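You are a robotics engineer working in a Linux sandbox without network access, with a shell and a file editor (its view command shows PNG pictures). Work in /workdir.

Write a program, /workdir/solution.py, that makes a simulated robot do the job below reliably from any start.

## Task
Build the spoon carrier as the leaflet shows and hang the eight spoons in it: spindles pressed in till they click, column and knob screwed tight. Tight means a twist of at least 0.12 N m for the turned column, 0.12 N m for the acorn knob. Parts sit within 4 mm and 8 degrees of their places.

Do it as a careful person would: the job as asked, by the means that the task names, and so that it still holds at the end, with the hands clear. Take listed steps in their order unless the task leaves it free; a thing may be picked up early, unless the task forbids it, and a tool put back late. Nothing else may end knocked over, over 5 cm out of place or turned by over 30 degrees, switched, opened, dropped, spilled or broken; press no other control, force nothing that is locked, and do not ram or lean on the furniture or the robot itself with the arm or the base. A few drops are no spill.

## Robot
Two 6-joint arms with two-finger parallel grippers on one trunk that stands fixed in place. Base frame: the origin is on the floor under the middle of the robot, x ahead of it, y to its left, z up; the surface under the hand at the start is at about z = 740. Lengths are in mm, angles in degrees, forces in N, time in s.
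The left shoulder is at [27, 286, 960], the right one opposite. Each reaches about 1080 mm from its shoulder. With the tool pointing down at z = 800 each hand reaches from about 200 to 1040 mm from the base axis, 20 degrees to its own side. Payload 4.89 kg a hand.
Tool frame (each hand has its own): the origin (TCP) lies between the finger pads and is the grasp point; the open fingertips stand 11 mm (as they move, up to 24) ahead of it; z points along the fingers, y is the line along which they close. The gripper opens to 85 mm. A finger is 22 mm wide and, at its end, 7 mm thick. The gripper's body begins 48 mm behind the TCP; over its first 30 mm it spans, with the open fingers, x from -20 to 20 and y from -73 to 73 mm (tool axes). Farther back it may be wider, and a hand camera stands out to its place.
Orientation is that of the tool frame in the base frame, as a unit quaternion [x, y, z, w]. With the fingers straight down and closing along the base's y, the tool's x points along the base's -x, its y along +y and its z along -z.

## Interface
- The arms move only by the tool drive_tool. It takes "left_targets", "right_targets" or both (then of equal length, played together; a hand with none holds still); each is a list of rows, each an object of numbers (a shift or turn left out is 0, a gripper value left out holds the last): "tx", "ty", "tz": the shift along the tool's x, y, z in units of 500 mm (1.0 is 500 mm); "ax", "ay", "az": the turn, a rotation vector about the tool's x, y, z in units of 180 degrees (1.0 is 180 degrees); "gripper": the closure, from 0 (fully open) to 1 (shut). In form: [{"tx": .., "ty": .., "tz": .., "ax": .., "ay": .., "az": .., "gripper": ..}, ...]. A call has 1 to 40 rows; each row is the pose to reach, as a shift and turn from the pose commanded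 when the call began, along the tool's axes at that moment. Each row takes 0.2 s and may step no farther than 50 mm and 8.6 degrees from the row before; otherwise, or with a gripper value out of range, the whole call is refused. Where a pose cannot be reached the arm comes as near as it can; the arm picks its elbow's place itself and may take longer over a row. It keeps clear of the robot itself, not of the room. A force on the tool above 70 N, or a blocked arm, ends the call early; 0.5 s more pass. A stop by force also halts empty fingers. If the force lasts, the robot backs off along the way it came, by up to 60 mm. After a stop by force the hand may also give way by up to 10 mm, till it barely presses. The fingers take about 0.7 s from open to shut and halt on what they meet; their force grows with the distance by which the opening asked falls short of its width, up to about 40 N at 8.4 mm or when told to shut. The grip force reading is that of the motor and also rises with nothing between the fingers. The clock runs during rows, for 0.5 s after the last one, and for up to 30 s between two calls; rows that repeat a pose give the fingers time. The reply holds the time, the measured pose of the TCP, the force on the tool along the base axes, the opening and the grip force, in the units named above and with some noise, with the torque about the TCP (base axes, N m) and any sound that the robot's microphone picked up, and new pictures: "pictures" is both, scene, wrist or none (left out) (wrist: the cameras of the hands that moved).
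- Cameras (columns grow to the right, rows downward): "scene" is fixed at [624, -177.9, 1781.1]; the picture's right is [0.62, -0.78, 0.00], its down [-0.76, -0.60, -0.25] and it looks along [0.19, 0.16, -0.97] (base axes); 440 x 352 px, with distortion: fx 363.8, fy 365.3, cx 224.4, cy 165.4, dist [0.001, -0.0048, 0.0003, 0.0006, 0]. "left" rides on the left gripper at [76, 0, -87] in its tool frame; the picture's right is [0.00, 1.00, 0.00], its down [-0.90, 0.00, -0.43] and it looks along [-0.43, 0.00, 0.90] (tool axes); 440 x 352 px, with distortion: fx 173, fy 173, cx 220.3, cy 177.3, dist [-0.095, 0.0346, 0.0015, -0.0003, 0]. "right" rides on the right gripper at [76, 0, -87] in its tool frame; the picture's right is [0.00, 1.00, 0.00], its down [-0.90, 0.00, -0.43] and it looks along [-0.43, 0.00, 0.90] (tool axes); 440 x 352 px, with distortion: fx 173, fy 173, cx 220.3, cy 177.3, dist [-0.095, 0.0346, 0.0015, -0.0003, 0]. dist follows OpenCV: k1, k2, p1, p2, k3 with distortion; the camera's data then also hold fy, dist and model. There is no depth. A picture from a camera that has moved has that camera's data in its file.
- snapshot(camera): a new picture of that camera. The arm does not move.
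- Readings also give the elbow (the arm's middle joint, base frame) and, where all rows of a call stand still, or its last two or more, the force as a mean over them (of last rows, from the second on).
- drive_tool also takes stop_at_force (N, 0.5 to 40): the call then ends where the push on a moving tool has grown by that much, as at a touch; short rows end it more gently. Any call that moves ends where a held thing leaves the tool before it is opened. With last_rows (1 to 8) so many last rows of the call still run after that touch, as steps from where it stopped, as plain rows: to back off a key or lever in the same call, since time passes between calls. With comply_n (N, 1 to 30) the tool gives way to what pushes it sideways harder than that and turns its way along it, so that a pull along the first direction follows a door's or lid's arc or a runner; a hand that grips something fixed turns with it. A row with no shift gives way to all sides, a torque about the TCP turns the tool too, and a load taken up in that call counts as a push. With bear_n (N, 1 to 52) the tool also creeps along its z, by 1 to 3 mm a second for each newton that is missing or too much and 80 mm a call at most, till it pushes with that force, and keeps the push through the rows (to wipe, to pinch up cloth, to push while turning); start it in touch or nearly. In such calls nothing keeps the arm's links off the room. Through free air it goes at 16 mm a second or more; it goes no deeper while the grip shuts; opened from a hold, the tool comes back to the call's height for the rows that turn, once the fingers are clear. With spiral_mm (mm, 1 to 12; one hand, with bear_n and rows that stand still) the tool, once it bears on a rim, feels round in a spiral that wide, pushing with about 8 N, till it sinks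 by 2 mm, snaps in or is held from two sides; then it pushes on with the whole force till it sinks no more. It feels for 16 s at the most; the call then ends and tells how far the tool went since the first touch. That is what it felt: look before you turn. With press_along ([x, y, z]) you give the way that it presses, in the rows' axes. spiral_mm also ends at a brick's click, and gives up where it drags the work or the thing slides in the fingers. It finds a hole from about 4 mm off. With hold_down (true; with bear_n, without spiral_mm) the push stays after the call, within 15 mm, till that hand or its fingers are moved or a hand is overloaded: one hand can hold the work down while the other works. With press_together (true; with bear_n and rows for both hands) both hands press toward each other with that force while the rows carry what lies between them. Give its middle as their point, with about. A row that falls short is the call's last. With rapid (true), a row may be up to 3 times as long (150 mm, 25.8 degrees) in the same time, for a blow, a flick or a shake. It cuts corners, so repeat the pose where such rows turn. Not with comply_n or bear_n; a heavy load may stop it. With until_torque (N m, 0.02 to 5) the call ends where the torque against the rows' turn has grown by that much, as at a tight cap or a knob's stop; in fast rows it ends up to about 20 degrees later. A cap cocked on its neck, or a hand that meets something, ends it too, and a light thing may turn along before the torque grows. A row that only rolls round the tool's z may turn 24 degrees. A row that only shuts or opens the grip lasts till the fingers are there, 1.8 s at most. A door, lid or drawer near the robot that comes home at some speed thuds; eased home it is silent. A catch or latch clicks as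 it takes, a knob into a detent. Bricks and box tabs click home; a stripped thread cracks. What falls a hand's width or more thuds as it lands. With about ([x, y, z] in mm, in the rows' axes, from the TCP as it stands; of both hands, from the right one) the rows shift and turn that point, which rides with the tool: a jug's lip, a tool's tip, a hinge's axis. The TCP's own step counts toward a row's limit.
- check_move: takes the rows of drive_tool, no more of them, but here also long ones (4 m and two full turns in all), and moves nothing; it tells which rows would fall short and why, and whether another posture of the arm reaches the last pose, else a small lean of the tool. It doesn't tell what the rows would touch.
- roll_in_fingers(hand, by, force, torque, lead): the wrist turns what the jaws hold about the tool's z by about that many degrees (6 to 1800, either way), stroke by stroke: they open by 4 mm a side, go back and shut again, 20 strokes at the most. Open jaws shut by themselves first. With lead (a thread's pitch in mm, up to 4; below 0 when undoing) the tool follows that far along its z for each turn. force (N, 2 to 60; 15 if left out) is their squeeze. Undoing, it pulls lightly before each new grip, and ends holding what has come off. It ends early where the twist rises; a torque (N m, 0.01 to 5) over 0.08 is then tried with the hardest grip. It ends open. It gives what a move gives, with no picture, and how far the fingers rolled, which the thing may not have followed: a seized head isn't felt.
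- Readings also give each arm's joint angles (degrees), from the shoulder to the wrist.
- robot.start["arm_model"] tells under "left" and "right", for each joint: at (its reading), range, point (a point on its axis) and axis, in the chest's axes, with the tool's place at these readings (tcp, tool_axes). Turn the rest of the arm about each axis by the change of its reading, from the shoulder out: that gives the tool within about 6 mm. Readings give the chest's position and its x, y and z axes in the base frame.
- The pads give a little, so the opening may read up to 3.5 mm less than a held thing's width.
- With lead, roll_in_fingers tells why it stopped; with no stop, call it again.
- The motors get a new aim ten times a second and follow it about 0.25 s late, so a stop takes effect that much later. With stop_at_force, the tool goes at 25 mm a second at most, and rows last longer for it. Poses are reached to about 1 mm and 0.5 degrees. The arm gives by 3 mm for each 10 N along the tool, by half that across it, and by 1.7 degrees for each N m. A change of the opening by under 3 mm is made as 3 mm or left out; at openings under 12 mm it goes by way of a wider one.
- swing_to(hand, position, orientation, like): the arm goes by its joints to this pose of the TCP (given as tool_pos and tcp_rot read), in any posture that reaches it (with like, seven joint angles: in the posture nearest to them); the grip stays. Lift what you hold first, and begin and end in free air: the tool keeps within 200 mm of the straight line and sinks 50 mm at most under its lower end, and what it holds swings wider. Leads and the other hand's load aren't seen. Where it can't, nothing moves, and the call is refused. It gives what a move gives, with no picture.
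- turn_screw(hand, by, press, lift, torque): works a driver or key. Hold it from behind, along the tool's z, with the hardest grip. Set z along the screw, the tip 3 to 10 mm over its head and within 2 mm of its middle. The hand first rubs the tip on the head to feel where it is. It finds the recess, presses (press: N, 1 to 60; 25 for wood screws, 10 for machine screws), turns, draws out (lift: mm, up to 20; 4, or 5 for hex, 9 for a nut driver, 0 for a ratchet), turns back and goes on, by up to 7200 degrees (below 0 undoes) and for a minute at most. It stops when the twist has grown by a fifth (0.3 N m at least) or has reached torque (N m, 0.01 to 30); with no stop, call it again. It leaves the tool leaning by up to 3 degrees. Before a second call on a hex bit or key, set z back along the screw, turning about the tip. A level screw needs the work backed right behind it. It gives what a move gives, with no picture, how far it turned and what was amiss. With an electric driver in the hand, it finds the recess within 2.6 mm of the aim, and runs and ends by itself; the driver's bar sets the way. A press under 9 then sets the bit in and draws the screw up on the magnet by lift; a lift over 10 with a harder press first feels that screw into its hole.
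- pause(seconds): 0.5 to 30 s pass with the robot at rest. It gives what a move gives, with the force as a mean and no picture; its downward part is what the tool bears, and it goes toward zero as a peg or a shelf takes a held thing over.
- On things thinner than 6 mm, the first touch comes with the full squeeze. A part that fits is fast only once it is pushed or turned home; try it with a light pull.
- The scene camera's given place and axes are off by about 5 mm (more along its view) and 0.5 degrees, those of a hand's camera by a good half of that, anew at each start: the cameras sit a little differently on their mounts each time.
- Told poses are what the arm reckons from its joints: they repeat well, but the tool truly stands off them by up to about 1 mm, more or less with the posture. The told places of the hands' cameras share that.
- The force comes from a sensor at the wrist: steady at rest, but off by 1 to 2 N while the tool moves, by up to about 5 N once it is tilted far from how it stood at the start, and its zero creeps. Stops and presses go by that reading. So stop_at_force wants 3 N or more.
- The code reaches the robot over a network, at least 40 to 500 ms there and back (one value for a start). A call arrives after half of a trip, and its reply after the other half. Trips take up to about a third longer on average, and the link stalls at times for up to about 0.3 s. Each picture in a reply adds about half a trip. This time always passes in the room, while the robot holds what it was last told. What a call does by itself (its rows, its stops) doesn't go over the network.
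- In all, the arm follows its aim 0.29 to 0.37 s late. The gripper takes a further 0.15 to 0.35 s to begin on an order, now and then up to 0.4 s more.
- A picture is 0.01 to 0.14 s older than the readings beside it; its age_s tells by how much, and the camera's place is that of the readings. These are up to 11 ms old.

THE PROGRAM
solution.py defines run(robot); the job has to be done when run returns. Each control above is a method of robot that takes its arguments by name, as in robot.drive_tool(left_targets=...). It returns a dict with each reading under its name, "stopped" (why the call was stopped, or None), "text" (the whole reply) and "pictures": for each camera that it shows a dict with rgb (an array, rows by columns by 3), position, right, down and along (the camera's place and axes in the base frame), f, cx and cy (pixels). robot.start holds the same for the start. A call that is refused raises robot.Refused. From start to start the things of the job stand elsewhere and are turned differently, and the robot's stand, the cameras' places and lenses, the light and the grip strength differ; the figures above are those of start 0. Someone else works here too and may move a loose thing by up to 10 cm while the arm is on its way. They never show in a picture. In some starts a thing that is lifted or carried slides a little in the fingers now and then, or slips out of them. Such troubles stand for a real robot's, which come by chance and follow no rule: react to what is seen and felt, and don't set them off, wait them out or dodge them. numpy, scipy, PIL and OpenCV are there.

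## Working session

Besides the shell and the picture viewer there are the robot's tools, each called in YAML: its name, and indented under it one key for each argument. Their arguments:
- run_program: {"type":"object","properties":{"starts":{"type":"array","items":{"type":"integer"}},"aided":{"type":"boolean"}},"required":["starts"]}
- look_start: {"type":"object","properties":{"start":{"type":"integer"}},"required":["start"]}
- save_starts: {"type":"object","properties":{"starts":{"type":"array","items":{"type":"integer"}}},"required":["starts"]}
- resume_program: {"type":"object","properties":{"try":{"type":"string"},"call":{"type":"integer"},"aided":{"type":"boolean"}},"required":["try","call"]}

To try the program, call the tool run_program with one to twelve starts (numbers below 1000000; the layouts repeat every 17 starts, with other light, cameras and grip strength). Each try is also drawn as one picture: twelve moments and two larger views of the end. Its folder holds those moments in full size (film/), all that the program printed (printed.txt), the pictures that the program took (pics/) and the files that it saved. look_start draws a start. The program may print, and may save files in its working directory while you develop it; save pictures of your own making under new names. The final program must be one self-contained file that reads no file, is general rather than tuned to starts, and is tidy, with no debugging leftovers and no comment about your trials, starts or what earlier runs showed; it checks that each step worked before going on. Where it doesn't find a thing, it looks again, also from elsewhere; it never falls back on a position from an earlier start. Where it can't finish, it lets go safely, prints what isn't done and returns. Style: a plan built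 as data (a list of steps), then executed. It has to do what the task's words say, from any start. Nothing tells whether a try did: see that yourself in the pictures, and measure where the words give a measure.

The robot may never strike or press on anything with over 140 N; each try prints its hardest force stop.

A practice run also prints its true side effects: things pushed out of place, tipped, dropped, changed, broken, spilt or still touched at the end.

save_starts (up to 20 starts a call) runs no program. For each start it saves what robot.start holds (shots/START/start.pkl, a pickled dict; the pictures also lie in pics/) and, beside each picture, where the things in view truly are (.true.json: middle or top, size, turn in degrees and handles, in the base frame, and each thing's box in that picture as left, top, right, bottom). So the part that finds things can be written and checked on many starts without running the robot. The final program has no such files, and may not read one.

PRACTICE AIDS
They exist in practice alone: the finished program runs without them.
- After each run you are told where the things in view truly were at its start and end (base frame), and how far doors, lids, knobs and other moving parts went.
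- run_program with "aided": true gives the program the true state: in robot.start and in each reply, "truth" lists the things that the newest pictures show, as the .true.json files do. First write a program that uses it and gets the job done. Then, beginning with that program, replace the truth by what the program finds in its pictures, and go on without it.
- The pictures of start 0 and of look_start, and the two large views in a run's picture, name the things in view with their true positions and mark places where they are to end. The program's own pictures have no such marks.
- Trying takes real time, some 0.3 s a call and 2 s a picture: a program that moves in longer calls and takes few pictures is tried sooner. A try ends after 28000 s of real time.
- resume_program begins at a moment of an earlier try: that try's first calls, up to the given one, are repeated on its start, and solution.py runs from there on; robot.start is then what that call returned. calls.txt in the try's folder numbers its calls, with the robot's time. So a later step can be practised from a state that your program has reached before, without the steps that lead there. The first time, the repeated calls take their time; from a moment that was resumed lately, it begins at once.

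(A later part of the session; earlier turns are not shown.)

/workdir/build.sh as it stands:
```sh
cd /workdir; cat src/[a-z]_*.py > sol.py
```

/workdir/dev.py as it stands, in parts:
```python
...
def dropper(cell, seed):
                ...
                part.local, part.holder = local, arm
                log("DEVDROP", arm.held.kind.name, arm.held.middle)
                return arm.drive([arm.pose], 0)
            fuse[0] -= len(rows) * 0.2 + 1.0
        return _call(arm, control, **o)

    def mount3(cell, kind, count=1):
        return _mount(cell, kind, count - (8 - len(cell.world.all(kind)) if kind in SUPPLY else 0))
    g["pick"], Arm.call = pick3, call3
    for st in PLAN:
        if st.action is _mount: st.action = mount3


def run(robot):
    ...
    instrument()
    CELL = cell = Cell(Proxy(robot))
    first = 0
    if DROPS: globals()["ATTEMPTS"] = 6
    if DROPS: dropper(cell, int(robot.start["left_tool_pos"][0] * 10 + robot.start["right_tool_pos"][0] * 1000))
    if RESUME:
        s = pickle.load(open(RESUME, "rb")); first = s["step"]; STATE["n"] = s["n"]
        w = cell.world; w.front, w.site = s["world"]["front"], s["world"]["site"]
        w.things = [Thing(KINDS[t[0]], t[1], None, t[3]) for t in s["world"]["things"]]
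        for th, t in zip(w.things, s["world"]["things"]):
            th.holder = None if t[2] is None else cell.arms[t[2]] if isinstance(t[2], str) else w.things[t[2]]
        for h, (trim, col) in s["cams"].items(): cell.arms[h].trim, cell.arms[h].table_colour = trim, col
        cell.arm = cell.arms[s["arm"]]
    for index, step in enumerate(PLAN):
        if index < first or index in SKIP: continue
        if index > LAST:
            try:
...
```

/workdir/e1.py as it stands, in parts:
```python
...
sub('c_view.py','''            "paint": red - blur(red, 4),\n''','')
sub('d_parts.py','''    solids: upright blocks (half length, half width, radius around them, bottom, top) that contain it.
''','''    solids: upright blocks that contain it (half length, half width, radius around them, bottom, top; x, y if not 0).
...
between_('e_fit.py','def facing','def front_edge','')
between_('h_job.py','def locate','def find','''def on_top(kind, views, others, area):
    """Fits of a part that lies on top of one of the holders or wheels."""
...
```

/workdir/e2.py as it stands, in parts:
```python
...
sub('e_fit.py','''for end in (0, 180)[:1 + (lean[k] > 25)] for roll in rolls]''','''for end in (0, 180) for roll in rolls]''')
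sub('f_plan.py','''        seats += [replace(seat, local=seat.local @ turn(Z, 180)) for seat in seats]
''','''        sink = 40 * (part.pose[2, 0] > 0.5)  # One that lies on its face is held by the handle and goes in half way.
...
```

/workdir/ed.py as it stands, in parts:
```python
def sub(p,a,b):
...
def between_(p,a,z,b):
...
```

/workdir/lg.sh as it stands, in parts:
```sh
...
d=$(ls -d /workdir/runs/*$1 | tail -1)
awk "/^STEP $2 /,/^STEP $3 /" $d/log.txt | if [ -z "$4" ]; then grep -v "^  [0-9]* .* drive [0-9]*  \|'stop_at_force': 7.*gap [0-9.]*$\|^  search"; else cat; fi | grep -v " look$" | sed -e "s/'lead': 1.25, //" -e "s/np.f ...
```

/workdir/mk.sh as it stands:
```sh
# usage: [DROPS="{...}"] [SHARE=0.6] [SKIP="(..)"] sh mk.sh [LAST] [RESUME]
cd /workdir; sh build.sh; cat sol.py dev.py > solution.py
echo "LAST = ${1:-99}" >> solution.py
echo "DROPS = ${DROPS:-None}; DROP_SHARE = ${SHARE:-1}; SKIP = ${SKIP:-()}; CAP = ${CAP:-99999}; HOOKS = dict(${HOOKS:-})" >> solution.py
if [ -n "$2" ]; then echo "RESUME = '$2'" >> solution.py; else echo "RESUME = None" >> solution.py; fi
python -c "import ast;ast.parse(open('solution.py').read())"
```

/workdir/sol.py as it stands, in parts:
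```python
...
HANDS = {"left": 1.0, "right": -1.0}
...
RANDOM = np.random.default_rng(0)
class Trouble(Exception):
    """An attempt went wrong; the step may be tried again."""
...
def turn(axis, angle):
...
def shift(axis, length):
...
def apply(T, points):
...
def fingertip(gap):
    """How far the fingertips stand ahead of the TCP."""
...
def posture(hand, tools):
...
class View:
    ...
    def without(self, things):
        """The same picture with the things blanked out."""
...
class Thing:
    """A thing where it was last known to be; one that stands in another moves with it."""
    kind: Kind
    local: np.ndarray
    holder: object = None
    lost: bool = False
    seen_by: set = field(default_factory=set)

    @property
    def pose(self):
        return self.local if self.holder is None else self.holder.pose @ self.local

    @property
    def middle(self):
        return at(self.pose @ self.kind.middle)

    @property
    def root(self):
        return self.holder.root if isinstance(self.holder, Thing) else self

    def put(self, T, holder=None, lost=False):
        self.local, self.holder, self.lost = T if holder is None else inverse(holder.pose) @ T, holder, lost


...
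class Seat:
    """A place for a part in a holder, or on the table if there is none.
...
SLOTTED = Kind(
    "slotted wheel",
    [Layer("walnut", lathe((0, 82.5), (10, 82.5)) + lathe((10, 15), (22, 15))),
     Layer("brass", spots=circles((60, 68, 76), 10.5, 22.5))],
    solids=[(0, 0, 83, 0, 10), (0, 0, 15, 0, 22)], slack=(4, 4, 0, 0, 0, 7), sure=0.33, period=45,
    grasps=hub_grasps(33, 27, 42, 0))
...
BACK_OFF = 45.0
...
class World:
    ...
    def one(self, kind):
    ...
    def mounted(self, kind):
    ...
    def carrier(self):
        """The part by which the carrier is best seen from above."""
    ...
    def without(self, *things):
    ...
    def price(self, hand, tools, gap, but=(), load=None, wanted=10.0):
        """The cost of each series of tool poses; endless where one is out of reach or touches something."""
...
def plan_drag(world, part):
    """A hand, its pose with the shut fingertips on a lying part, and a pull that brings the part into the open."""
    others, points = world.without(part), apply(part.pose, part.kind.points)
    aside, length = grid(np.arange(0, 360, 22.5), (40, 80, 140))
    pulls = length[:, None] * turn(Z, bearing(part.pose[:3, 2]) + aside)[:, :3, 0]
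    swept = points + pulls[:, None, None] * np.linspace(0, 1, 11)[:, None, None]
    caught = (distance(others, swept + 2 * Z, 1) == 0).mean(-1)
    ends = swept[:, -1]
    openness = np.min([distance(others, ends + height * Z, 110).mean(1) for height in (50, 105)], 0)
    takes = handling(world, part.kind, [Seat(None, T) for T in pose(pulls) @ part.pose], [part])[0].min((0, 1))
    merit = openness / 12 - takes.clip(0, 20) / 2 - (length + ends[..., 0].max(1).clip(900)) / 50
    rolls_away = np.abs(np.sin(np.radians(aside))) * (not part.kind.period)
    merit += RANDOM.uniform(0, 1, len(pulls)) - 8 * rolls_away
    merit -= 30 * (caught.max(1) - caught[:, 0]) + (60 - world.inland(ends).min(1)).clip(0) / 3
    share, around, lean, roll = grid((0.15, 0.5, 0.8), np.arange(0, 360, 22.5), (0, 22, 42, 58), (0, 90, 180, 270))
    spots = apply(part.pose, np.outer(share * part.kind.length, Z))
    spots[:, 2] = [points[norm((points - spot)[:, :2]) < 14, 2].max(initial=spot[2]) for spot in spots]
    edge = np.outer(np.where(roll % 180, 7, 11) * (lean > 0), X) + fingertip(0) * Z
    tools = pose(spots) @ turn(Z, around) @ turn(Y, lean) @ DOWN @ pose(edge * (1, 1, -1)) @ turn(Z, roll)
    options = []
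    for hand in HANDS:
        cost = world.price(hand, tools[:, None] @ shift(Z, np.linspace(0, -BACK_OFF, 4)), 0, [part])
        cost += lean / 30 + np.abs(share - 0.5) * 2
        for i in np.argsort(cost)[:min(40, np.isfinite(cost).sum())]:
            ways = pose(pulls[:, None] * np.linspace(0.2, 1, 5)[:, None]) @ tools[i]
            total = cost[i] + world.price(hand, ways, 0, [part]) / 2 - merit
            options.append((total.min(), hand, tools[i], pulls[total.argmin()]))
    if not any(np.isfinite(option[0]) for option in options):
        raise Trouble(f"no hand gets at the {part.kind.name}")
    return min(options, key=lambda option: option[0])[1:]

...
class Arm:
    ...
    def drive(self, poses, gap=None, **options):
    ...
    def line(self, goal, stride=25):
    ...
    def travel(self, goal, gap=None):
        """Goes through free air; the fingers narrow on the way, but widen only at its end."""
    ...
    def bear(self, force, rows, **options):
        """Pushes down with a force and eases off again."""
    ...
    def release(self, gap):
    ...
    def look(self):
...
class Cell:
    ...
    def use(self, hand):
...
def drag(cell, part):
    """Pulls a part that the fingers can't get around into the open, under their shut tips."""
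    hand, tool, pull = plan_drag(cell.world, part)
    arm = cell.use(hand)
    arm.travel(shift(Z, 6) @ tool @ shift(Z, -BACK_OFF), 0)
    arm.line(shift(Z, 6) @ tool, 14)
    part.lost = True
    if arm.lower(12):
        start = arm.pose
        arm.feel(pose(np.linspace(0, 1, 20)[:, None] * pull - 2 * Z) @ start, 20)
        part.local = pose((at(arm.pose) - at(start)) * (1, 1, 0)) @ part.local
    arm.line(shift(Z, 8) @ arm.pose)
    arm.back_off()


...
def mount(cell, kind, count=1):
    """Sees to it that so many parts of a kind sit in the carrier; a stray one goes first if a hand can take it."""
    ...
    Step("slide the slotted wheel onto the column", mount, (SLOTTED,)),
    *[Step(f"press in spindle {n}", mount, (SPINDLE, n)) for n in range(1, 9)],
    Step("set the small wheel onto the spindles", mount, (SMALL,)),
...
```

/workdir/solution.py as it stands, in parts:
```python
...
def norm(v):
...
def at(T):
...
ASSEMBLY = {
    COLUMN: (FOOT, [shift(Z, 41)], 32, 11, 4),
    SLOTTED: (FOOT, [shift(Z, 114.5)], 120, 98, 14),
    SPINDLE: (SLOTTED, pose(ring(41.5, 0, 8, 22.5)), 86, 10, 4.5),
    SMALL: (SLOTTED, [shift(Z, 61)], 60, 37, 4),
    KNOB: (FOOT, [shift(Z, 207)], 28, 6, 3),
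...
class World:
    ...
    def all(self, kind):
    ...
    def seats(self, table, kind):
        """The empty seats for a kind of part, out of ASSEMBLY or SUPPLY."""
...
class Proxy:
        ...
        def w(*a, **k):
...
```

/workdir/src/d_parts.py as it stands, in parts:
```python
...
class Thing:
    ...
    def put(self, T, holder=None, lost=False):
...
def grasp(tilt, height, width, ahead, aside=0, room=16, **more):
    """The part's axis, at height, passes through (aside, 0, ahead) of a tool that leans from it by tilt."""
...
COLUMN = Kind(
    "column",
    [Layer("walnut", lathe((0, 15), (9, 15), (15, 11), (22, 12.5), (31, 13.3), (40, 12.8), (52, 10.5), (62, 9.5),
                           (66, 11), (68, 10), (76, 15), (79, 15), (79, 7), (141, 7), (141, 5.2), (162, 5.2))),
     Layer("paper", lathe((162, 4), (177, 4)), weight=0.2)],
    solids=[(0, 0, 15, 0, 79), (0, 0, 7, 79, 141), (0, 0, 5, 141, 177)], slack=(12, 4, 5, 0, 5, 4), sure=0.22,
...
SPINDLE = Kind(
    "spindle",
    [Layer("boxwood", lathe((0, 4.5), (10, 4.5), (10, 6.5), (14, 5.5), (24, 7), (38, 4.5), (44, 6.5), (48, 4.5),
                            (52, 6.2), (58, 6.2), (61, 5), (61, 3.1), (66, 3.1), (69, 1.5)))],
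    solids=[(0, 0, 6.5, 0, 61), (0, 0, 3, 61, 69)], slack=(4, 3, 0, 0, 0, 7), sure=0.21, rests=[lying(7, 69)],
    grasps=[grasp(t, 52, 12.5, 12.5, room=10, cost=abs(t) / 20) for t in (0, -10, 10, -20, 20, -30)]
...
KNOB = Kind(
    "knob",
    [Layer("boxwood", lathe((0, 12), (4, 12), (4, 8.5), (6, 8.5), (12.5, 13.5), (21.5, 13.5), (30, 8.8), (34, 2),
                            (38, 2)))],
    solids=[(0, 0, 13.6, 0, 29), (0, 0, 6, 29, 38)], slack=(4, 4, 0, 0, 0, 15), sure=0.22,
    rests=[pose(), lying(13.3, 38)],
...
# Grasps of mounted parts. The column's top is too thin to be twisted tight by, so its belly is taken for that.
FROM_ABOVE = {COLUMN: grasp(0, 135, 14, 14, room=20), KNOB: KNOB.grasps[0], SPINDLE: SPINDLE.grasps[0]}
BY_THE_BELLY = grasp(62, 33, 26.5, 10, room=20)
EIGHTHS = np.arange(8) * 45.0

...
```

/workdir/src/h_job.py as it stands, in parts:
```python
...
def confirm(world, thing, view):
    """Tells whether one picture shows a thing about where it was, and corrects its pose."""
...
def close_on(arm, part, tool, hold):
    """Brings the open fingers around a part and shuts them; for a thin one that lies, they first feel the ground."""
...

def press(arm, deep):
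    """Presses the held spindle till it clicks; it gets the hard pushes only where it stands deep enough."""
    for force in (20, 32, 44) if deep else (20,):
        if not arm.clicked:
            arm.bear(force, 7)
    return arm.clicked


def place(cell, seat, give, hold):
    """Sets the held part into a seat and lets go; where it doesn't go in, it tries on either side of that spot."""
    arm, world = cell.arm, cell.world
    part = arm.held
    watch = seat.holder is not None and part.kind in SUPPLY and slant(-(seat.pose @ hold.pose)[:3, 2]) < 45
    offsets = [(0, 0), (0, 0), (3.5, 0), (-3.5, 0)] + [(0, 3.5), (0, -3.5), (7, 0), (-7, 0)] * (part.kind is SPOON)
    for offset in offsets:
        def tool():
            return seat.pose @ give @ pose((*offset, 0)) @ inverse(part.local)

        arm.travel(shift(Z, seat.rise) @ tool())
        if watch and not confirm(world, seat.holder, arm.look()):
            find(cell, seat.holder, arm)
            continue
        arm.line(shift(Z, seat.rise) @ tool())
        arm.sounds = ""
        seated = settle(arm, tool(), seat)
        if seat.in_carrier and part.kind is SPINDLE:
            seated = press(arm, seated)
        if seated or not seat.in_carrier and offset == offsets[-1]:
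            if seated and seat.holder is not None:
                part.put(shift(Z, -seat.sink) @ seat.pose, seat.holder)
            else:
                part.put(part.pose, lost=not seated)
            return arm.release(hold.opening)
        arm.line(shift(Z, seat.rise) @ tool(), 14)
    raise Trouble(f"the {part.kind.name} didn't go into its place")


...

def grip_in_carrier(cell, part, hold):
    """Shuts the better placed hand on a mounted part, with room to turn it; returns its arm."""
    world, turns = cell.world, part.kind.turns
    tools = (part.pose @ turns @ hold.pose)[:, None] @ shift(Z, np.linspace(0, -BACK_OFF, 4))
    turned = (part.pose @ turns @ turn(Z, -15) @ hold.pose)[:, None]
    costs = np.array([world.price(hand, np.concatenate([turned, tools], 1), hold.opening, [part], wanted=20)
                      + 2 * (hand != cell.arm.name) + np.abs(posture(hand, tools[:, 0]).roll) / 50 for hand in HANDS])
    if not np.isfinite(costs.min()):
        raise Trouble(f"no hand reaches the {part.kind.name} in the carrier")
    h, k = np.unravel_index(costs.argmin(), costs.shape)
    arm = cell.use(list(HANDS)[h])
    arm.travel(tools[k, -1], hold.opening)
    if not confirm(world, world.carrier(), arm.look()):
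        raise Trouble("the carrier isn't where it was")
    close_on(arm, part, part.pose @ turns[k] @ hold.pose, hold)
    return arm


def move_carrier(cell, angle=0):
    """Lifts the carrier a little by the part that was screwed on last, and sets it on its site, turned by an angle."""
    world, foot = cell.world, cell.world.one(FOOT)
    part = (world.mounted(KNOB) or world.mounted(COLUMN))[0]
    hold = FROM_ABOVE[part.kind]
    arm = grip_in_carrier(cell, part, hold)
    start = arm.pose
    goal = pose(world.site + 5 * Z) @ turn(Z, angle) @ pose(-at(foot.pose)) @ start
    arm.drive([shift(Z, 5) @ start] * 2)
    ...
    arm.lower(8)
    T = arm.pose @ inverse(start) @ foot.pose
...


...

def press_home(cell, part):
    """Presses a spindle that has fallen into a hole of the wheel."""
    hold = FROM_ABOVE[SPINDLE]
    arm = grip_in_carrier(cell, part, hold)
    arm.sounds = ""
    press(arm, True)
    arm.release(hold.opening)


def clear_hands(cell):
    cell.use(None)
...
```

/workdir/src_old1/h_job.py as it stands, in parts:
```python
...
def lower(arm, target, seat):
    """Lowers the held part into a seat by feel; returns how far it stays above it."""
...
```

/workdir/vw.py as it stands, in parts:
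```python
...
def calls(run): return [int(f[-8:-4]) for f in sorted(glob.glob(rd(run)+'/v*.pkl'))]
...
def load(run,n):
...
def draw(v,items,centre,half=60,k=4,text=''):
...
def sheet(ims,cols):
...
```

View /workdir/tmp/m.png

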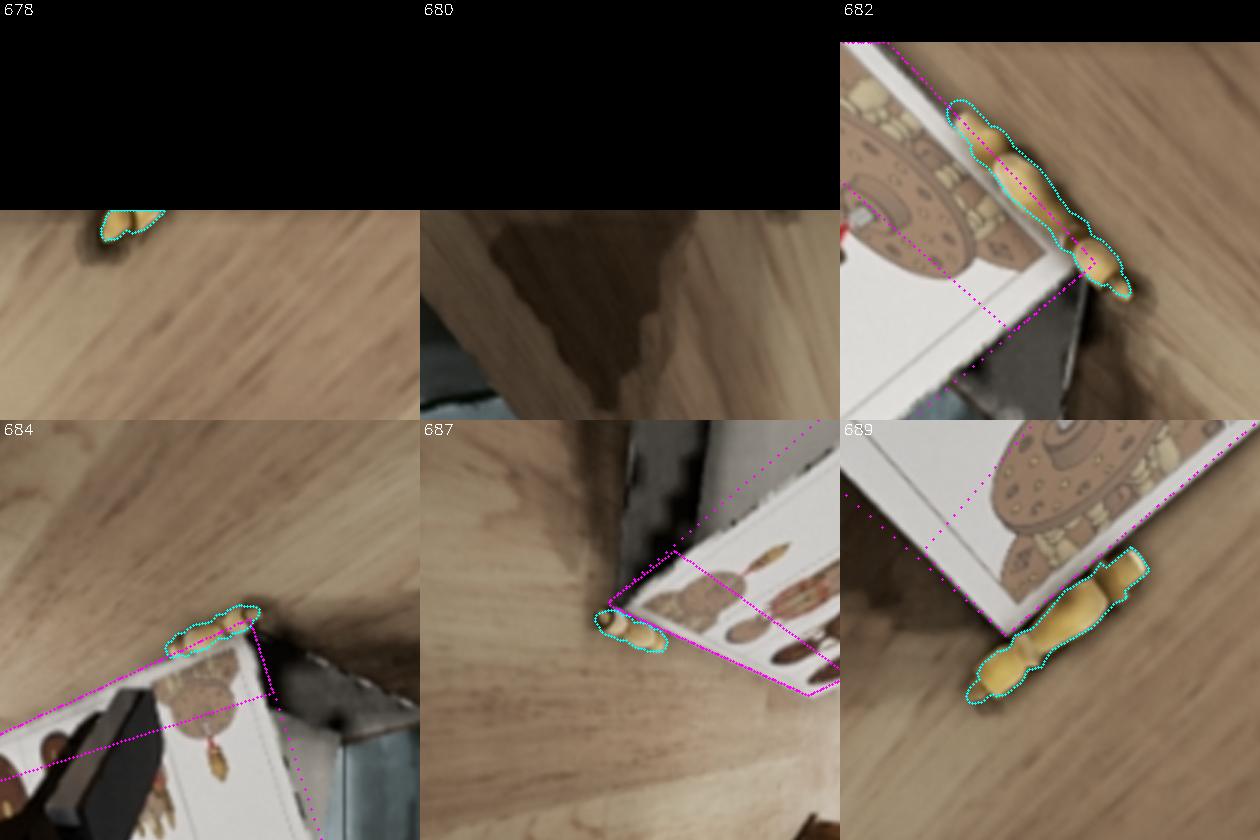

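```bash
cd /workdir; cp -r src src_old7; cat ed.py; cat > tmp/e.py <<'EOF'
from ed import *
sub('d_parts.py','''FROM_ABOVE = {COLUMN: grasp(0, 135, 14, 14, room=20), KNOB: KNOB.grasps[0], SPINDLE: SPINDLE.grasps[0]}
BY_THE_BELLY = grasp(62, 33, 26.5, 10, room=20)
''','''FROM_ABOVE = {COLUMN: grasp(0, 135, 14, 14, room=20), KNOB: KNOB.grasps[0]}
BY_THE_BELLY = grasp(62, 33, 26.5, 10, room=20)
# Fingers around a spindle's pin push on its shoulder and can't slide down.
BY_THE_PIN = [grasp(t, 62.5, 6.2, fingertip(6.2), room=14, cost=abs(t) / 5) for t in (0, -10, 10, -20, 20)]
''')
between_('h_job.py','def grip_in_carrier','def move_carrier','''def grip_in_carrier(cell, part, *holds):
    """Shuts the better placed hand on a mounted part, with room to turn it; returns its arm."""
    world, turns, options = cell.world, part.kind.turns, []
    for hand, hold in itertools.product(HANDS, holds):
        tools = (part.pose @ turns @ hold.pose)[:, None] @ shift(Z, np.linspace(0, -BACK_OFF, 4))
        turned = (part.pose @ turns @ turn(Z, -15) @ hold.pose)[:, None]
        costs = world.price(hand, np.concatenate([turned, tools], 1), hold.opening, [part], wanted=20)
        costs += hold.cost + 2 * (hand != cell.arm.name) + np.abs(posture(hand, tools[:, 0]).roll) / 50
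        options.append((costs.min(), hand, hold, turns[costs.argmin()] @ hold.pose))
    cost, hand, hold, tool = min(options, key=lambda option: option[0])
    if not np.isfinite(cost):
        raise Trouble(f"no hand reaches the {part.kind.name} in the carrier")
    arm = cell.use(hand)
    arm.travel(part.pose @ tool @ shift(Z, -BACK_OFF), hold.opening)
    if not confirm(world, world.carrier(), arm.look()):
        raise Trouble("the carrier isn't where it was")
    close_on(arm, part, part.pose @ tool, hold)
    return arm


''')
between_('h_job.py','def press_home','def clear_hands','''def press_home(cell, part):
    """Presses a spindle that stands loose in a hole of the wheel, with more force than any of them takes."""
    arm = grip_in_carrier(cell, part, *BY_THE_PIN)
    arm.sounds = ""
    press(arm, (20, 35, 50))
    arm.release(BY_THE_PIN[0].opening)
    part.lost = False


''')
between_('h_job.py','def press(arm','def place','''def press(arm, forces):
    """Presses the gripped spindle harder and harder till it clicks."""
    for force in forces:
        if not arm.clicked:
            arm.bear(force, 7)
    return arm.clicked


''')
sub('h_job.py','''            seated = press(arm, seated)
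        if seated or not seat.in_carrier and offset == offsets[-1]:
            if seated and seat.holder is not None:
                part.put(shift(Z, -seat.sink) @ seat.pose, seat.holder)
            else:
                part.put(part.pose, lost=not seated)
            return arm.release(hold.opening)
        arm.line(shift(Z, seat.rise) @ tool(), 14)
''','''            deep, seated = seated, press(arm, (20, 32, 44) if seated else (20,))
            if deep and not seated:
                part.put(seat.pose, lost=True)
                arm.release(hold.opening)
                raise Trouble("the fingers slid down the spindle before it clicked")
        if seated and seat.holder is not None:
            part.put(shift(Z, -seat.sink) @ seat.pose, seat.holder)
            return arm.release(hold.opening)
        if seated or not seat.in_carrier and offset == offsets[-1]:
            if not seated:
                arm.lower(40)
            part.put(part.pose, lost=not seated)
            return arm.release(hold.opening)
        arm.line(shift(Z, seat.rise) @ tool(), 14)
''')
EOF
python tmp/e.py; sed -n '/^def recover/,/^def lower_and/p' src/h_job.py
```

```text
def sub(p,a,b):
    s=open('/workdir/src/'+p).read(); assert s.count(a)==1,(p,s.count(a),a); open('/workdir/src/'+p,'w').write(s.replace(a,b))
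def between_(p,a,z,b):
    s=open('/workdir/src/'+p).read(); i=s.index(a); j=s.index(z,i); open('/workdir/src/'+p,'w').write(s[:i]+b+s[j:])
def recover(cell):
    """After a mishap: sets down what is held and looks for what isn't where it was."""
    if cell.arm.held is not None:
        set_down(cell)
    for thing in cell.world.things:
        if thing.lost and (thing.kind is FOOT or thing.kind in SUPPLY):
            find(cell, cell.world.carrier())
        if thing.lost:
            find(cell, thing)
            if thing in cell.world.mounted(SPINDLE):
                press_home(cell, thing)


def lower_and_open(cell):
```

```bash
cd /workdir; cat > tmp/e.py <<'EOF'
from ed import *
sub('d_parts.py','''    lost: bool = False
    seen_by''','''    lost: bool = False
    pressed: bool = False
    drags: int = 0
    seen_by''')
between_('h_job.py','def press_home','def clear_hands','''def press_in(cell, count):
    """Mounts so many spindles; one that stands in its hole without a click gets more force than any of them takes."""
    mount(cell, SPINDLE, count)
    for part in cell.world.mounted(SPINDLE):
        if not part.pressed:
            arm = grip_in_carrier(cell, part, *BY_THE_PIN)
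            arm.sounds = ""
            press(arm, (20, 35, 50))
            part.pressed = True
            arm.release(BY_THE_PIN[0].opening)


''')
sub('h_job.py','''            if thing in cell.world.mounted(SPINDLE):
                press_home(cell, thing)
''','')
sub('h_job.py','mount, (SPINDLE, n))','press_in, (n,))')
sub('h_job.py','''            deep, seated = seated, press(arm, (20, 32, 44) if seated else (20,))
            if deep and not seated:
                part.put(seat.pose, lost=True)
                arm.release(hold.opening)
                raise Trouble("the fingers slid down the spindle before it clicked")
''','''            part.pressed = press(arm, (20, 32, 44) if seated else (20,))
            if seated and not part.pressed:
                part.put(seat.pose, lost=True)
                arm.release(hold.opening)
                raise Trouble("the fingers slid down the spindle before it clicked")
            seated = part.pressed
''')
sub('h_job.py','''    part.lost = True
    if arm.lower(12):''','''    part.lost, part.drags = True, part.drags + 1
    if arm.lower(12):''')
sub('f_plan.py','''    """A hand, its pose with the shut fingertips on a lying part, and a pull that brings the part into the open."""
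    others, points = world.without(part), apply(part.pose, part.kind.points)
''','''    """A hand, its pose with the shut fingertips on a lying part, and a pull that brings the part into the open.

    The more often the part has been dragged, the more the choice is left to chance.
    """
    others, points, chance = world.without(part), apply(part.pose, part.kind.points), min(part.drags, 4)
''')
sub('f_plan.py','RANDOM.uniform(0, 1, len(pulls))','RANDOM.uniform(0, 1 + chance, len(pulls))')
sub('f_plan.py','''    edge = np.outer(''','''    spots[:, :2] += RANDOM.uniform(-chance, chance, 2)
    edge = np.outer(''')
sub('f_plan.py','cost += lean / 30 + np.abs(share - 0.5) * 2','cost += lean / 30 + np.abs(share - 0.5) * 2 + RANDOM.uniform(0, chance, len(cost))')
EOF
python tmp/e.py; sed -i 's/        w.things = \[Thing(KINDS\[t\[0\]\], t\[1\], None, t\[3\]) for t in s\["world"\]\["things"\]\]/        w.things = [Thing(KINDS[t[0]], t[1], None, t[3], t[2] is not None and s["world"]["things"][t[2]][0] == "slotted wheel") for t in s["world"]["things"]]/' dev.py; grep -n "w.things = " dev.py; grep -n "mount3\|_mount" dev.py; sh mk.sh 6 /workdir/runs/050_start161/s05.pkl; export OMP_NUM_THREADS=1; python sigcheck.py | grep -v " top$"; awk 'length>120' sol.py; python fake.py 5; grep -n "press" fake.py
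```

```text
187:        w.things = [Thing(KINDS[t[0]], t[1], None, t[3], t[2] is not None and s["world"]["things"][t[2]][0] == "slotted wheel") for t in s["world"]["things"]]
143:    g = globals(); _pick, _call, _mount = pick, Arm.call, mount
169:    def mount3(cell, kind, count=1):
170:        return _mount(cell, kind, count - (8 - len(cell.world.all(kind)) if kind in SUPPLY else 0))
173:        if st.action is _mount: st.action = mount3
5 OK [692.  16.] 2068s 66pics cpu38 sma>:l0/0/0 foo>:l5/0/0 kno>:l8/0/0 col:l5/3/0 slo:l0/0/0 spi:l0/0/0 spi:l0/0/0 spi:l0/0/0 spi:l0/0/0 spi:l0/0/0 spi:l0/0/0 spi:l0/0/0 spi:l3/1/2 sma:l0/0/0 kno:l0/0/0 spo:r0/3/1 spo:r0/3/4 spo:r6/2/3 spo:r2/0/3 spo:r8/2/2 spo:r3/0/2 spo:r9/1/1 spo:r3/1/2
4:np.set_printoptions(precision=1,suppress=True,linewidth=170)
```

```bash
cd /workdir; sed -i 's/    g\["pick"\], Arm.call = pick3, call3/    g["pick"], Arm.call, g["mount"] = pick3, call3, mount3/' dev.py; sh mk.sh 6 /workdir/runs/050_start161/s05.pkl; grep -n "^STEP" runs/050_start161/log.txt | head -8; sed -n 218,224p runs/050_start161/calls.txt | cut -c1-150
```

```text
1:STEP 0 find the parts call 0 cpu 1
22:STEP 1 set the foot where both hands reach it call 20 cpu 16
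91:STEP 2 stand the knob ready call 71 cpu 21
168:STEP 3 screw the column tight onto the foot call 129 cpu 59
252:STEP 4 slide the slotted wheel onto the column call 197 cpu 70
286:STEP 5 press in spindle 1 call 222 cpu 71
567:STEP 6 press in spindle 2 call 444 cpu 109
588:STEP 7 press in spindle 3 call 460 cpu 116
218 596.6 s drive_tool
219 597.6 s drive_tool
220 598.9 s drive_tool
221 600.2 s drive_tool
222 601.7 s drive_tool
223 607.7 s drive_tool
224 609.4 s drive_tool
```

resume_program:
  try: "050_start161"
  call: 222
  aided: true

```text
start 161: the program ran to its end; ended at 693 s after 44 calls; force stops 0; side effects: none; picture: runs/051_start161/film.png
truly, at the start (base frame, mm): round foot middle [947.0, 19.0, 766.0], turned -78.0 degrees; slotted wheel middle [717.0, 314.0, 751.0], turned 153.0 degrees; small wheel middle [715.0, 41.0, 751.0], turned 37.0 degrees; boxwood spoon middle [776.0, -198.0, 829.0], turned -71.0 degrees; boxwood spoon middle [794.0, -251.0, 829.0], turned -71.0 degrees; boxwood spoon middle [812.0, -304.0, 829.0], turned -71.0 degrees; boxwood spoon middle [830.0, -357.0, 829.0], turned -71.0 degrees; boxwood spoon middle [829.0, -179.0, 829.0], turned -71.0 degrees; boxwood spoon middle [847.0, -232.0, 829.0], turned -71.0 degrees; boxwood spoon middle [865.0, -285.0, 829.0], turned -71.0 degrees; boxwood spoon middle [883.0, -338.0, 829.0], turned -71.0 degrees; turned column middle [1004.0, 239.0, 755.0], turned -24.0 degrees; acorn knob middle [737.0, -75.0, 753.0], turned -42.0 degrees; turned spindle middle [903.0, 264.0, 781.0], turned -94.0 degrees; turned spindle middle [901.0, 227.0, 781.0], turned -94.0 degrees; turned spindle middle [899.0, 189.0, 781.0], turned -94.0 degrees
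truly, at the end (base frame, mm): round foot middle [689.0, 55.0, 766.0], turned -32.0 degrees; slotted wheel middle [689.0, 56.0, 865.0], turned 55.0 degrees; small wheel middle [696.0, -375.0, 751.0], turned -6.0 degrees; boxwood spoon middle [776.0, -198.0, 829.0], turned -71.0 degrees; boxwood spoon middle [794.0, -251.0, 829.0], turned -71.0 degrees; boxwood spoon middle [812.0, -304.0, 829.0], turned -71.0 degrees; boxwood spoon middle [830.0, -357.0, 829.0], turned -71.0 degrees; boxwood spoon middle [829.0, -179.0, 829.0], turned -71.0 degrees; boxwood spoon middle [847.0, -232.0, 829.0], turned -71.0 degrees; boxwood spoon middle [865.0, -285.0, 829.0], turned -71.0 degrees; boxwood spoon middle [883.0, -338.0, 829.0], turned -71.0 degrees; turned column middle [689.0, 55.0, 865.0], turned 23.0 degrees; acorn knob middle [845.0, -50.0, 759.0], turned -71.0 degrees; turned spindle middle [903.0, 264.0, 781.0], turned -94.0 degrees; turned spindle middle [901.0, 227.0, 781.0], turned -94.0 degrees; turned spindle middle [711.0, 21.0, 890.0], turned -140.0 degrees
spindles z/tilt 781/0 781/0 890/0
stopped before press in spindle 3
```

```bash
cd /workdir; ls -d runs/05[1-9]*; sh lg.sh 051_start161 5 9 all | cut -c1-160
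```

```text
runs/051_start161
STEP 5 press in spindle 1 call 222 cpu 1
 223 608s l drive 16 [915.1 179.4 865.3] lean14 F [ 0. -0.4 -0.1] Tz-0.03 gap 46.5
 224 609s l drive 1 [915. 179.4 865. ] lean14 F [ 0. -0.5 0.1] Tz-0.02 gap 85.1
 226 611s l drive 6 [876.6 235.2 875.6] lean24 F [-0.3 -0.8 0.7] Tz0.07 gap 85.1
 locate spindle block [924.4 248.3 747.8] tilt 0 0.51 
FIND spindle block 0.51 moved [ 0.4 -1.1 0. ] 0.0deg kid err [1.4 0.6 0.5] tilt 0/0
PICK spindle left grasp 1 [939.2 148.2 781.5] -> [729.4 42.5 854.5] slotted wheel
 228 616s l drive 10 [932.2 155.7 855.4] lean10 F [-0.4 0.4 1.3] Tz0.00 gap 22.8
CONFIRM spindle block [0.36] kid err [1.4 0.6 0.5] tilt 0/0
 230 618s l drive 2 [933.6 155.2 849.5] lean10 F [-0.5 -0.7 0.7] Tz0.02 gap 22.8
 231 620s l drive 11 {sf7} [937.7 149.3 811.6] lean10 F [-0.7 0.1 0.9] Tz0.00 gap 22.8
 232 622s l drive 1 [937.7 149.4 811.5] lean10 F [-0.4 -0.5 1.4] Tz0.02 gap 11.9
 233 624s l drive 7 [937.8 149.5 893.7] lean10 F [0.8 0.1 0.7] Tz-0.01 gap 11.9
 234 626s l drive 8 [ 727.9 43.6 1005.1] lean10 F [-0.2 -0.5 0.3] Tz0.02 gap 11.9
CONFIRM slotted wheel [0.82] moved [-0.7 1.1 0. ] 0.6deg err [0.1 1.1 0.5] tilt 0/0 dyaw -0.4
 236 627s l drive 2 [ 727.5 44.7 1005.1] lean10 F [ 0. -0.7 -0.1] Tz0.03 gap 11.9
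 237 629s l drive 5 [726.9 44.9 940.4] lean10 F [-0.3 -0.5 1. ] Tz0.01 gap 11.9
 238 631s l drive 12 {sf4} [726.9 45.1 924.7] lean10 F [-0.1 -0.7 0.6] Tz0.02 gap 11.9 STOP 8 : force
 239 649s l drive 2 {'bear_n': 8, 'press_along': [0.17731486345194677, -0.00916490322322442, 0.984111499652314], 'spiral_mm': 4} [728.2 46.6 918. ] lean10 F [-1
 TEXT ['=[0.5, 2.0, -1.5]']
 240 650s l drive 2 [728.3 46.4 918.1] lean10 F [-1.1 -0.8 3.8] Tz0.04 gap 11.9
 241 651s l drive 5 {sf4} [728.5 46.3 918.2] lean10 F [ 0. -0.7 2. ] Tz0.03 gap 11.9 STOP 4 : force
SETTLE True [ 1.5 1.5 -0.8]
 242 653s l drive 7 {'bear_n': 20} [729.3 45.8 916.5] lean11 F [ 3.1 -1.4 17.8] Tz0.00 gap 11.9 HEARD snap
 243 654s l drive 2 [729.2 46.3 916.6] lean11 F [ 4.5 -2.5 6.1] Tz0.03 gap 11.9
 244 656s l drive 1 [729.1 46.5 916.9] lean11 F [ 0. -0.1 0.6] Tz0.00 gap 22.8
 245 657s l drive 4 [720.2 50.2 957.6] lean10 F [ 0.6 -0.7 0. ] Tz0.02 gap 22.8
 246 658s l drive 1 [721.6 49.8 960.7] lean11 F [-0.4 -0.9 0.3] Tz0.03 gap 22.8
STEP 6 press in spindle 2 call 246 cpu 5
PICK spindle left grasp 0 [899.6 188.7 781.5] -> [708.6 19.4 854.5] slotted wheel
 247 663s l drive 12 [899. 189.4 857.5] lean0 F [-0.3 -0.3 0.1] Tz-0.01 gap 22.8
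CONFIRM spindle block [0.6] kid err [1.4 0.6 0.5] tilt 0/0
 249 664s l drive 2 [899.4 188.3 850.1] lean0 F [ 0.1 -0.6 0.5] Tz0.02 gap 22.8
 250 667s l drive 11 {sf7} [899.6 189.4 811.5] lean0 F [-0.4 -1.1 0.2] Tz0.02 gap 22.8
 251 669s l drive 1 [899.6 189.4 811.6] lean0 F [-0.6 -0.6 0.4] Tz0.02 gap 11.9
 252 671s l drive 7 [899.6 189.4 894.1] lean0 F [-0.5 -1.1 0.2] Tz0.00 gap 11.9
 253 675s l drive 16 [ 707.9 19.2 1003.8] lean0 F [-0.2 -0.6 0.2] Tz0.01 gap 11.9
CONFIRM slotted wheel [0.75] moved [ 0.3 -0.2 0. ] 4.0deg err [0.4 0.8 0.5] tilt 0/0 dyaw 0.5
 255 676s l drive 2 [ 711.5 21.2 1004.7] lean0 F [-0.2 -1.3 0.4] Tz-0.01 gap 11.9
 256 678s l drive 5 [711.3 21.6 940.4] lean0 F [-0.5 -0.4 0.6] Tz0.02 gap 11.9
 257 680s l drive 12 {sf4} [711.4 21.1 919.3] lean0 F [ 0.2 -0.9 2.4] Tz-0.01 gap 11.9 STOP 11 : force
SETTLE True [-0.1 -0.1 0.2]
 258 682s l drive 1 [710.9 21.9 919.3] lean0 F [-0.4 -0.6 1. ] Tz0.01 gap 22.8
 259 683s l drive 4 [711.1 21.4 964.7] lean0 F [ 0. -0.1 0.1] Tz-0.01 gap 22.8
 260 685s l drive 3 [689.6 5.3 968.8] lean3 F [ 0. -0.2 -0.1] Tz0.00 gap 22.8
 261 686s l drive 1 [689.7 5.4 968.8] lean3 F [ 0.4 -0.5 0.2] Tz-0.01 gap 85.1
 263 688s l drive 6 [640.2 -5.6 951. ] lean31 F [ 0.4 -0.7 -0.5] Tz0.08 gap 85.1
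 locate slotted wheel [689.2 56.3 865.5] tilt 0 0.82 
FIND slotted wheel 0.82 moved [-0.2 0.5 0. ] 0.5deg err [0.2 0.3 0.5] tilt 0/0 dyaw 0.0
 265 692s l drive 15 [ 430.1 518.8 1063.1] lean0 F [-0.2 0. 0.3] Tz0.02 gap 85.1
 266 693s l drive 1 [ 430.8 520.2 1060. ] lean0 F [ 0.1 -0.8 0.5] Tz0.02 gap 85.1
```

```bash
cd /workdir; cat > tmp/hook.py <<'EOF'
[(5, "part=min(w.all(SPINDLE),key=lambda p:norm(p.middle-(939,148,781)))\nseat=min(w.seats(ASSEMBLY,SPINDLE),key=lambda s:norm(at(s.pose)-(729,42,854)))\npart.put(seat.pose,lost=True)\ncell.arm.release(22.5)".replace("p.middle","p.middle"))]
EOF
HOOKS="$(cat tmp/hook.py)" sh mk.sh 5 /workdir/runs/050_start161/s05.pkl; tail -3 solution.py | cut -c1-200
```

```text
LAST = 5
DROPS = None; DROP_SHARE = 1; SKIP = (); CAP = 99999; HOOKS = dict([(5, "part=min(w.all(SPINDLE),key=lambda p:norm(p.middle-(939,148,781)))\nseat=min(w.seats(ASSEMBLY,SPINDLE),key=lambda s:norm(at(s.p
RESUME = '/workdir/runs/050_start161/s05.pkl'
```

resume_program:
  try: "050_start161"
  call: 247
  aided: true

```text
start 161: the program ran to its end; ended at 714 s after 34 calls; force stops 0; side effects: none; picture: runs/052_start161/film.png
truly, at the start (base frame, mm): round foot middle [947.0, 19.0, 766.0], turned -78.0 degrees; slotted wheel middle [717.0, 314.0, 751.0], turned 153.0 degrees; small wheel middle [715.0, 41.0, 751.0], turned 37.0 degrees; boxwood spoon middle [776.0, -198.0, 829.0], turned -71.0 degrees; boxwood spoon middle [794.0, -251.0, 829.0], turned -71.0 degrees; boxwood spoon middle [812.0, -304.0, 829.0], turned -71.0 degrees; boxwood spoon middle [830.0, -357.0, 829.0], turned -71.0 degrees; boxwood spoon middle [829.0, -179.0, 829.0], turned -71.0 degrees; boxwood spoon middle [847.0, -232.0, 829.0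], turned -71.0 degrees; boxwood spoon middle [865.0, -285.0, 829.0], turned -71.0 degrees; boxwood spoon middle [883.0, -338.0, 829.0], turned -71.0 degrees; turned column middle [1004.0, 239.0, 755.0], turned -24.0 degrees; acorn knob middle [737.0, -75.0, 753.0], turned -42.0 degrees; turned spindle middle [903.0, 264.0, 781.0], turned -94.0 degrees; turned spindle middle [901.0, 227.0, 781.0], turned -94.0 degrees; turned spindle middle [899.0, 189.0, 781.0], turned -94.0 degrees
truly, at the end (base frame, mm): round foot middle [689.0, 55.0, 766.0], turned -32.0 degrees; slotted wheel middle [689.0, 56.0, 865.0], turned 51.0 degrees; small wheel middle [696.0, -375.0, 751.0], turned -6.0 degrees; boxwood spoon middle [776.0, -198.0, 829.0], turned -71.0 degrees; boxwood spoon middle [794.0, -251.0, 829.0], turned -71.0 degrees; boxwood spoon middle [812.0, -304.0, 829.0], turned -71.0 degrees; boxwood spoon middle [830.0, -357.0, 829.0], turned -71.0 degrees; boxwood spoon middle [829.0, -179.0, 829.0], turned -71.0 degrees; boxwood spoon middle [847.0, -232.0, 829.0], turned -71.0 degrees; boxwood spoon middle [865.0, -285.0, 829.0], turned -71.0 degrees; boxwood spoon middle [883.0, -338.0, 829.0], turned -71.0 degrees; turned column middle [689.0, 55.0, 865.0], turned 23.0 degrees; acorn knob middle [845.0, -50.0, 759.0], turned -71.0 degrees; turned spindle middle [903.0, 264.0, 781.0], turned -94.0 degrees; turned spindle middle [901.0, 227.0, 781.0], turned -94.0 degrees; turned spindle middle [899.0, 189.0, 781.0], turned -94.0 degrees
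spindles z/tilt 781/0 781/0 781/0
stopped before press in spindle 2
```

```bash
cd /workdir; sh lg.sh 052_start161 5 9 all | sed -e "s/, 'press_along.*\]//" | cut -c1-170
```

```text
STEP 5 press in spindle 1 call 222 cpu 1
HOOK part=min(w.all(SPINDLE),key=lambda p:norm(p.middle-(939,148,781)))
seat=min(w.seats(ASSEMBLY,SPINDLE),key=lambda s:norm(at(s.pose)-(729,42,854)))
part.put(seat.pose,lost=True)
cell.arm.release(22.5)
 223 663s l drive 1 [724.2 46.2 889.4] lean10 F [-0.4 -0.5 2. ] Tz0.05 gap 22.8
 224 665s l drive 4 [716.3 50.4 925.8] lean10 F [0.1 0. 0.1] Tz0.01 gap 22.8
 225 666s l drive 1 [716.6 49.3 933.8] lean10 F [ 0.1 -0.7 0.1] Tz0.01 gap 22.8
 226 668s l drive 9 [726.1 18.8 969.1] lean3 F [-0.3 -0.1 0.3] Tz-0.01 gap 22.8
 227 670s l drive 1 [726.2 18.9 969.2] lean3 F [-0.3 0.2 0. ] Tz-0.01 gap 85.1
 229 672s l drive 6 [698.6 -22.8 950. ] lean31 F [-0.4 -1.4 -1.3] Tz0.01 gap 85.1
 locate slotted wheel [689. 56.4 865.5] tilt 0 0.86 
FIND slotted wheel 0.86 moved [-0.7 1.4 0. ] 0.4deg err [0. 0.4 0.5] tilt 0/0 dyaw 0.4
 231 674s l drive 5 [767.1 -6.3 960.3] lean11 F [-0.8 -1.1 -0.2] Tz-0.02 gap 85.1
 233 676s l drive 6 [773.3 40.5 973.1] lean25 F [-1.2 -1. 2.4] Tz0.06 gap 85.1
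 235 680s l drive 11 [738.7 -34.9 941. ] lean43 F [-0.7 -0.9 -2.3] Tz-0.02 gap 85.1
 locate spindle [729. 43.6 889.9] tilt 1 0.72 seat
FIND spindle 0.72 moved [-0.7 1.7 0. ] 0.4deg err [-170.3 -144.9 108. ] tilt 0/0
 237 684s l drive 8 [729.4 44.7 986.9] lean0 F [-0.6 -0.8 0.2] Tz0.00 gap 20.5
CONFIRM slotted wheel [0.82] moved [0. 0.2 0. ] 0.1deg err [0.1 0.6 0.5] tilt 0/0 dyaw 0.3
 239 686s l drive 2 [728.1 44.2 980. ] lean0 F [-0.1 -0.2 0.8] Tz0.02 gap 20.5
 240 689s l drive 11 {sf7} [728.9 44.7 942.1] lean0 F [-0.7 -1.1 0.8] Tz0.01 gap 20.5
 241 690s l drive 1 [728.9 44.7 942.2] lean0 F [-0.5 -0.7 1. ] Tz0.01 gap 5.6
 242 692s l drive 7 {'bear_n': 20} [731.7 43.7 939. ] lean1 F [ 4.4 -2.1 19. ] Tz0.02 gap 5.6
 243 693s l drive 2 [730.8 43.9 939.4] lean1 F [ 3.2 -1. 7.5] Tz0.00 gap 5.6
 244 695s l drive 7 {'bear_n': 35} [731.6 43.4 938.7] lean1 F [ 3. -0.8 35.7] Tz-0.01 gap 5.6
 245 696s l drive 2 [731.1 43.8 938.9] lean1 F [ 5.8 -1.3 14.2] Tz-0.01 gap 5.6
 246 699s l drive 7 {'bear_n': 50} [731.8 43.6 938.4] lean2 F [ 2.2 0.5 49.9] Tz0.02 gap 5.6
 247 700s l drive 2 [731.5 43.9 938.6] lean1 F [ 4.7 -0.8 19.9] Tz0.03 gap 5.6
 248 701s l drive 1 [731.9 44. 938.4] lean1 F [-0.2 0. 0.4] Tz0.03 gap 20.1
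 249 703s l drive 4 [729.2 44.5 972.5] lean0 F [ 0.4 -0.4 -0.5] Tz-0.01 gap 20.1
 250 704s l drive 1 [731.4 44.6 983.5] lean1 F [-0.5 -0.6 0.5] Tz0.00 gap 20.1
 251 705s l drive 5 [724.5 20.3 969.5] lean3 F [ 0.7 -0.6 0.7] Tz0.00 gap 20.1
 252 707s l drive 1 [724.5 20.3 969.5] lean3 F [ 0.4 -0.8 0.7] Tz-0.01 gap 84.8
 254 709s l drive 6 [698.7 -21.5 950.2] lean31 F [-0.4 -0.6 -1.6] Tz-0.01 gap 84.8
 locate slotted wheel [689.3 56. 865.5] tilt 0 0.85 
FIND slotted wheel 0.85 moved [ 0.2 -0.6 0. ] 1.2deg err [0.3 0. 0.5] tilt 0/0 dyaw 0.6
 256 714s l drive 18 [ 427.6 519.7 1058.8] lean0 F [-0.3 -0.4 0.4] Tz0.00 gap 84.8
```

```bash
cd /workdir; export OMP_NUM_THREADS=1; grep -c HEARD runs/052_start161/log.txt; grep HEARD runs/050_start161/log.txt | sed -e 's/.*HEARD//' | sort | uniq -c; cat > tmp/e.py <<'EOF'
from vw import *
run='052_start161'
ims=[]
for n in calls(run):
    v,w,arm=load(run,n)
    seat=min([s for s in [Seat(w.one(SLOTTED),l) for l in ASSEMBLY[SPINDLE][1]]],key=lambda s:norm(at(s.pose)-(729,42,854)))
    ims.append(draw(v,[(SPINDLE.layers,seat.pose)],at(seat.pose)+30*Z,half=45,k=5,text=n))
print(calls(run))
sheet(ims[:9],3)
EOF
python tmp/e.py
```

```text
0
      7  snap
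[228, 230, 232, 234, 236, 238, 253, 255]
```

View /workdir/tmp/m.png

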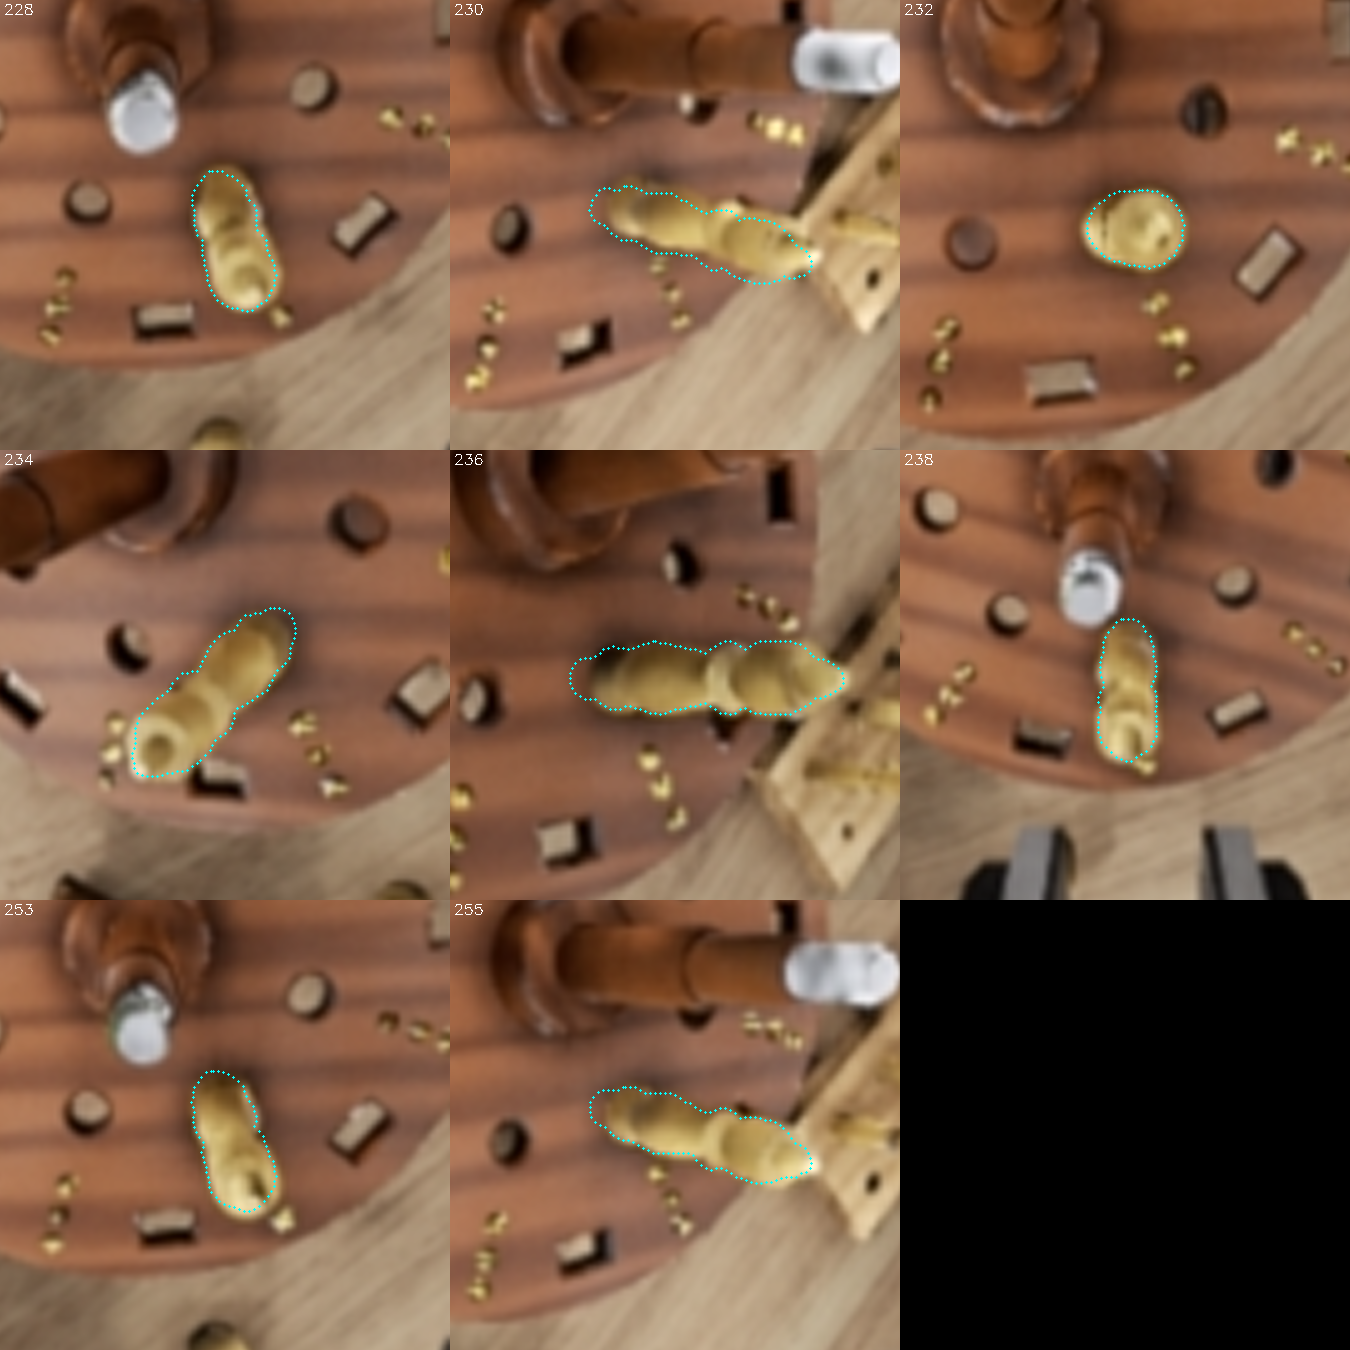

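```bash
cd /workdir; sed -n 238,250p runs/052_start161/calls.txt; cat > tmp/hook.py <<'EOF'
[(5, "arm=cell.arm\nlog(cell.arm.reply['text'])\narm.drive([shift(Z,3)@arm.pose]*3)\narm.line(shift(Z,20)@arm.pose,6)\narm.drive([arm.pose]*4)\narm.look()\nraise SystemExit")]
EOF
HOOKS="$(cat tmp/hook.py)" sh mk.sh 5 /workdir/runs/050_start161/s05.pkl
```

```text
238 631.9 s drive_tool
239 649.6 s drive_tool
240 650.7 s drive_tool
241 652.0 s drive_tool
242 654.1 s drive_tool
243 655.2 s drive_tool
244 657.3 s drive_tool
245 658.4 s drive_tool
246 660.5 s drive_tool
247 661.6 s drive_tool
248 663.3 s drive_tool
249 664.8 s drive_tool
250 665.8 s drive_tool
```

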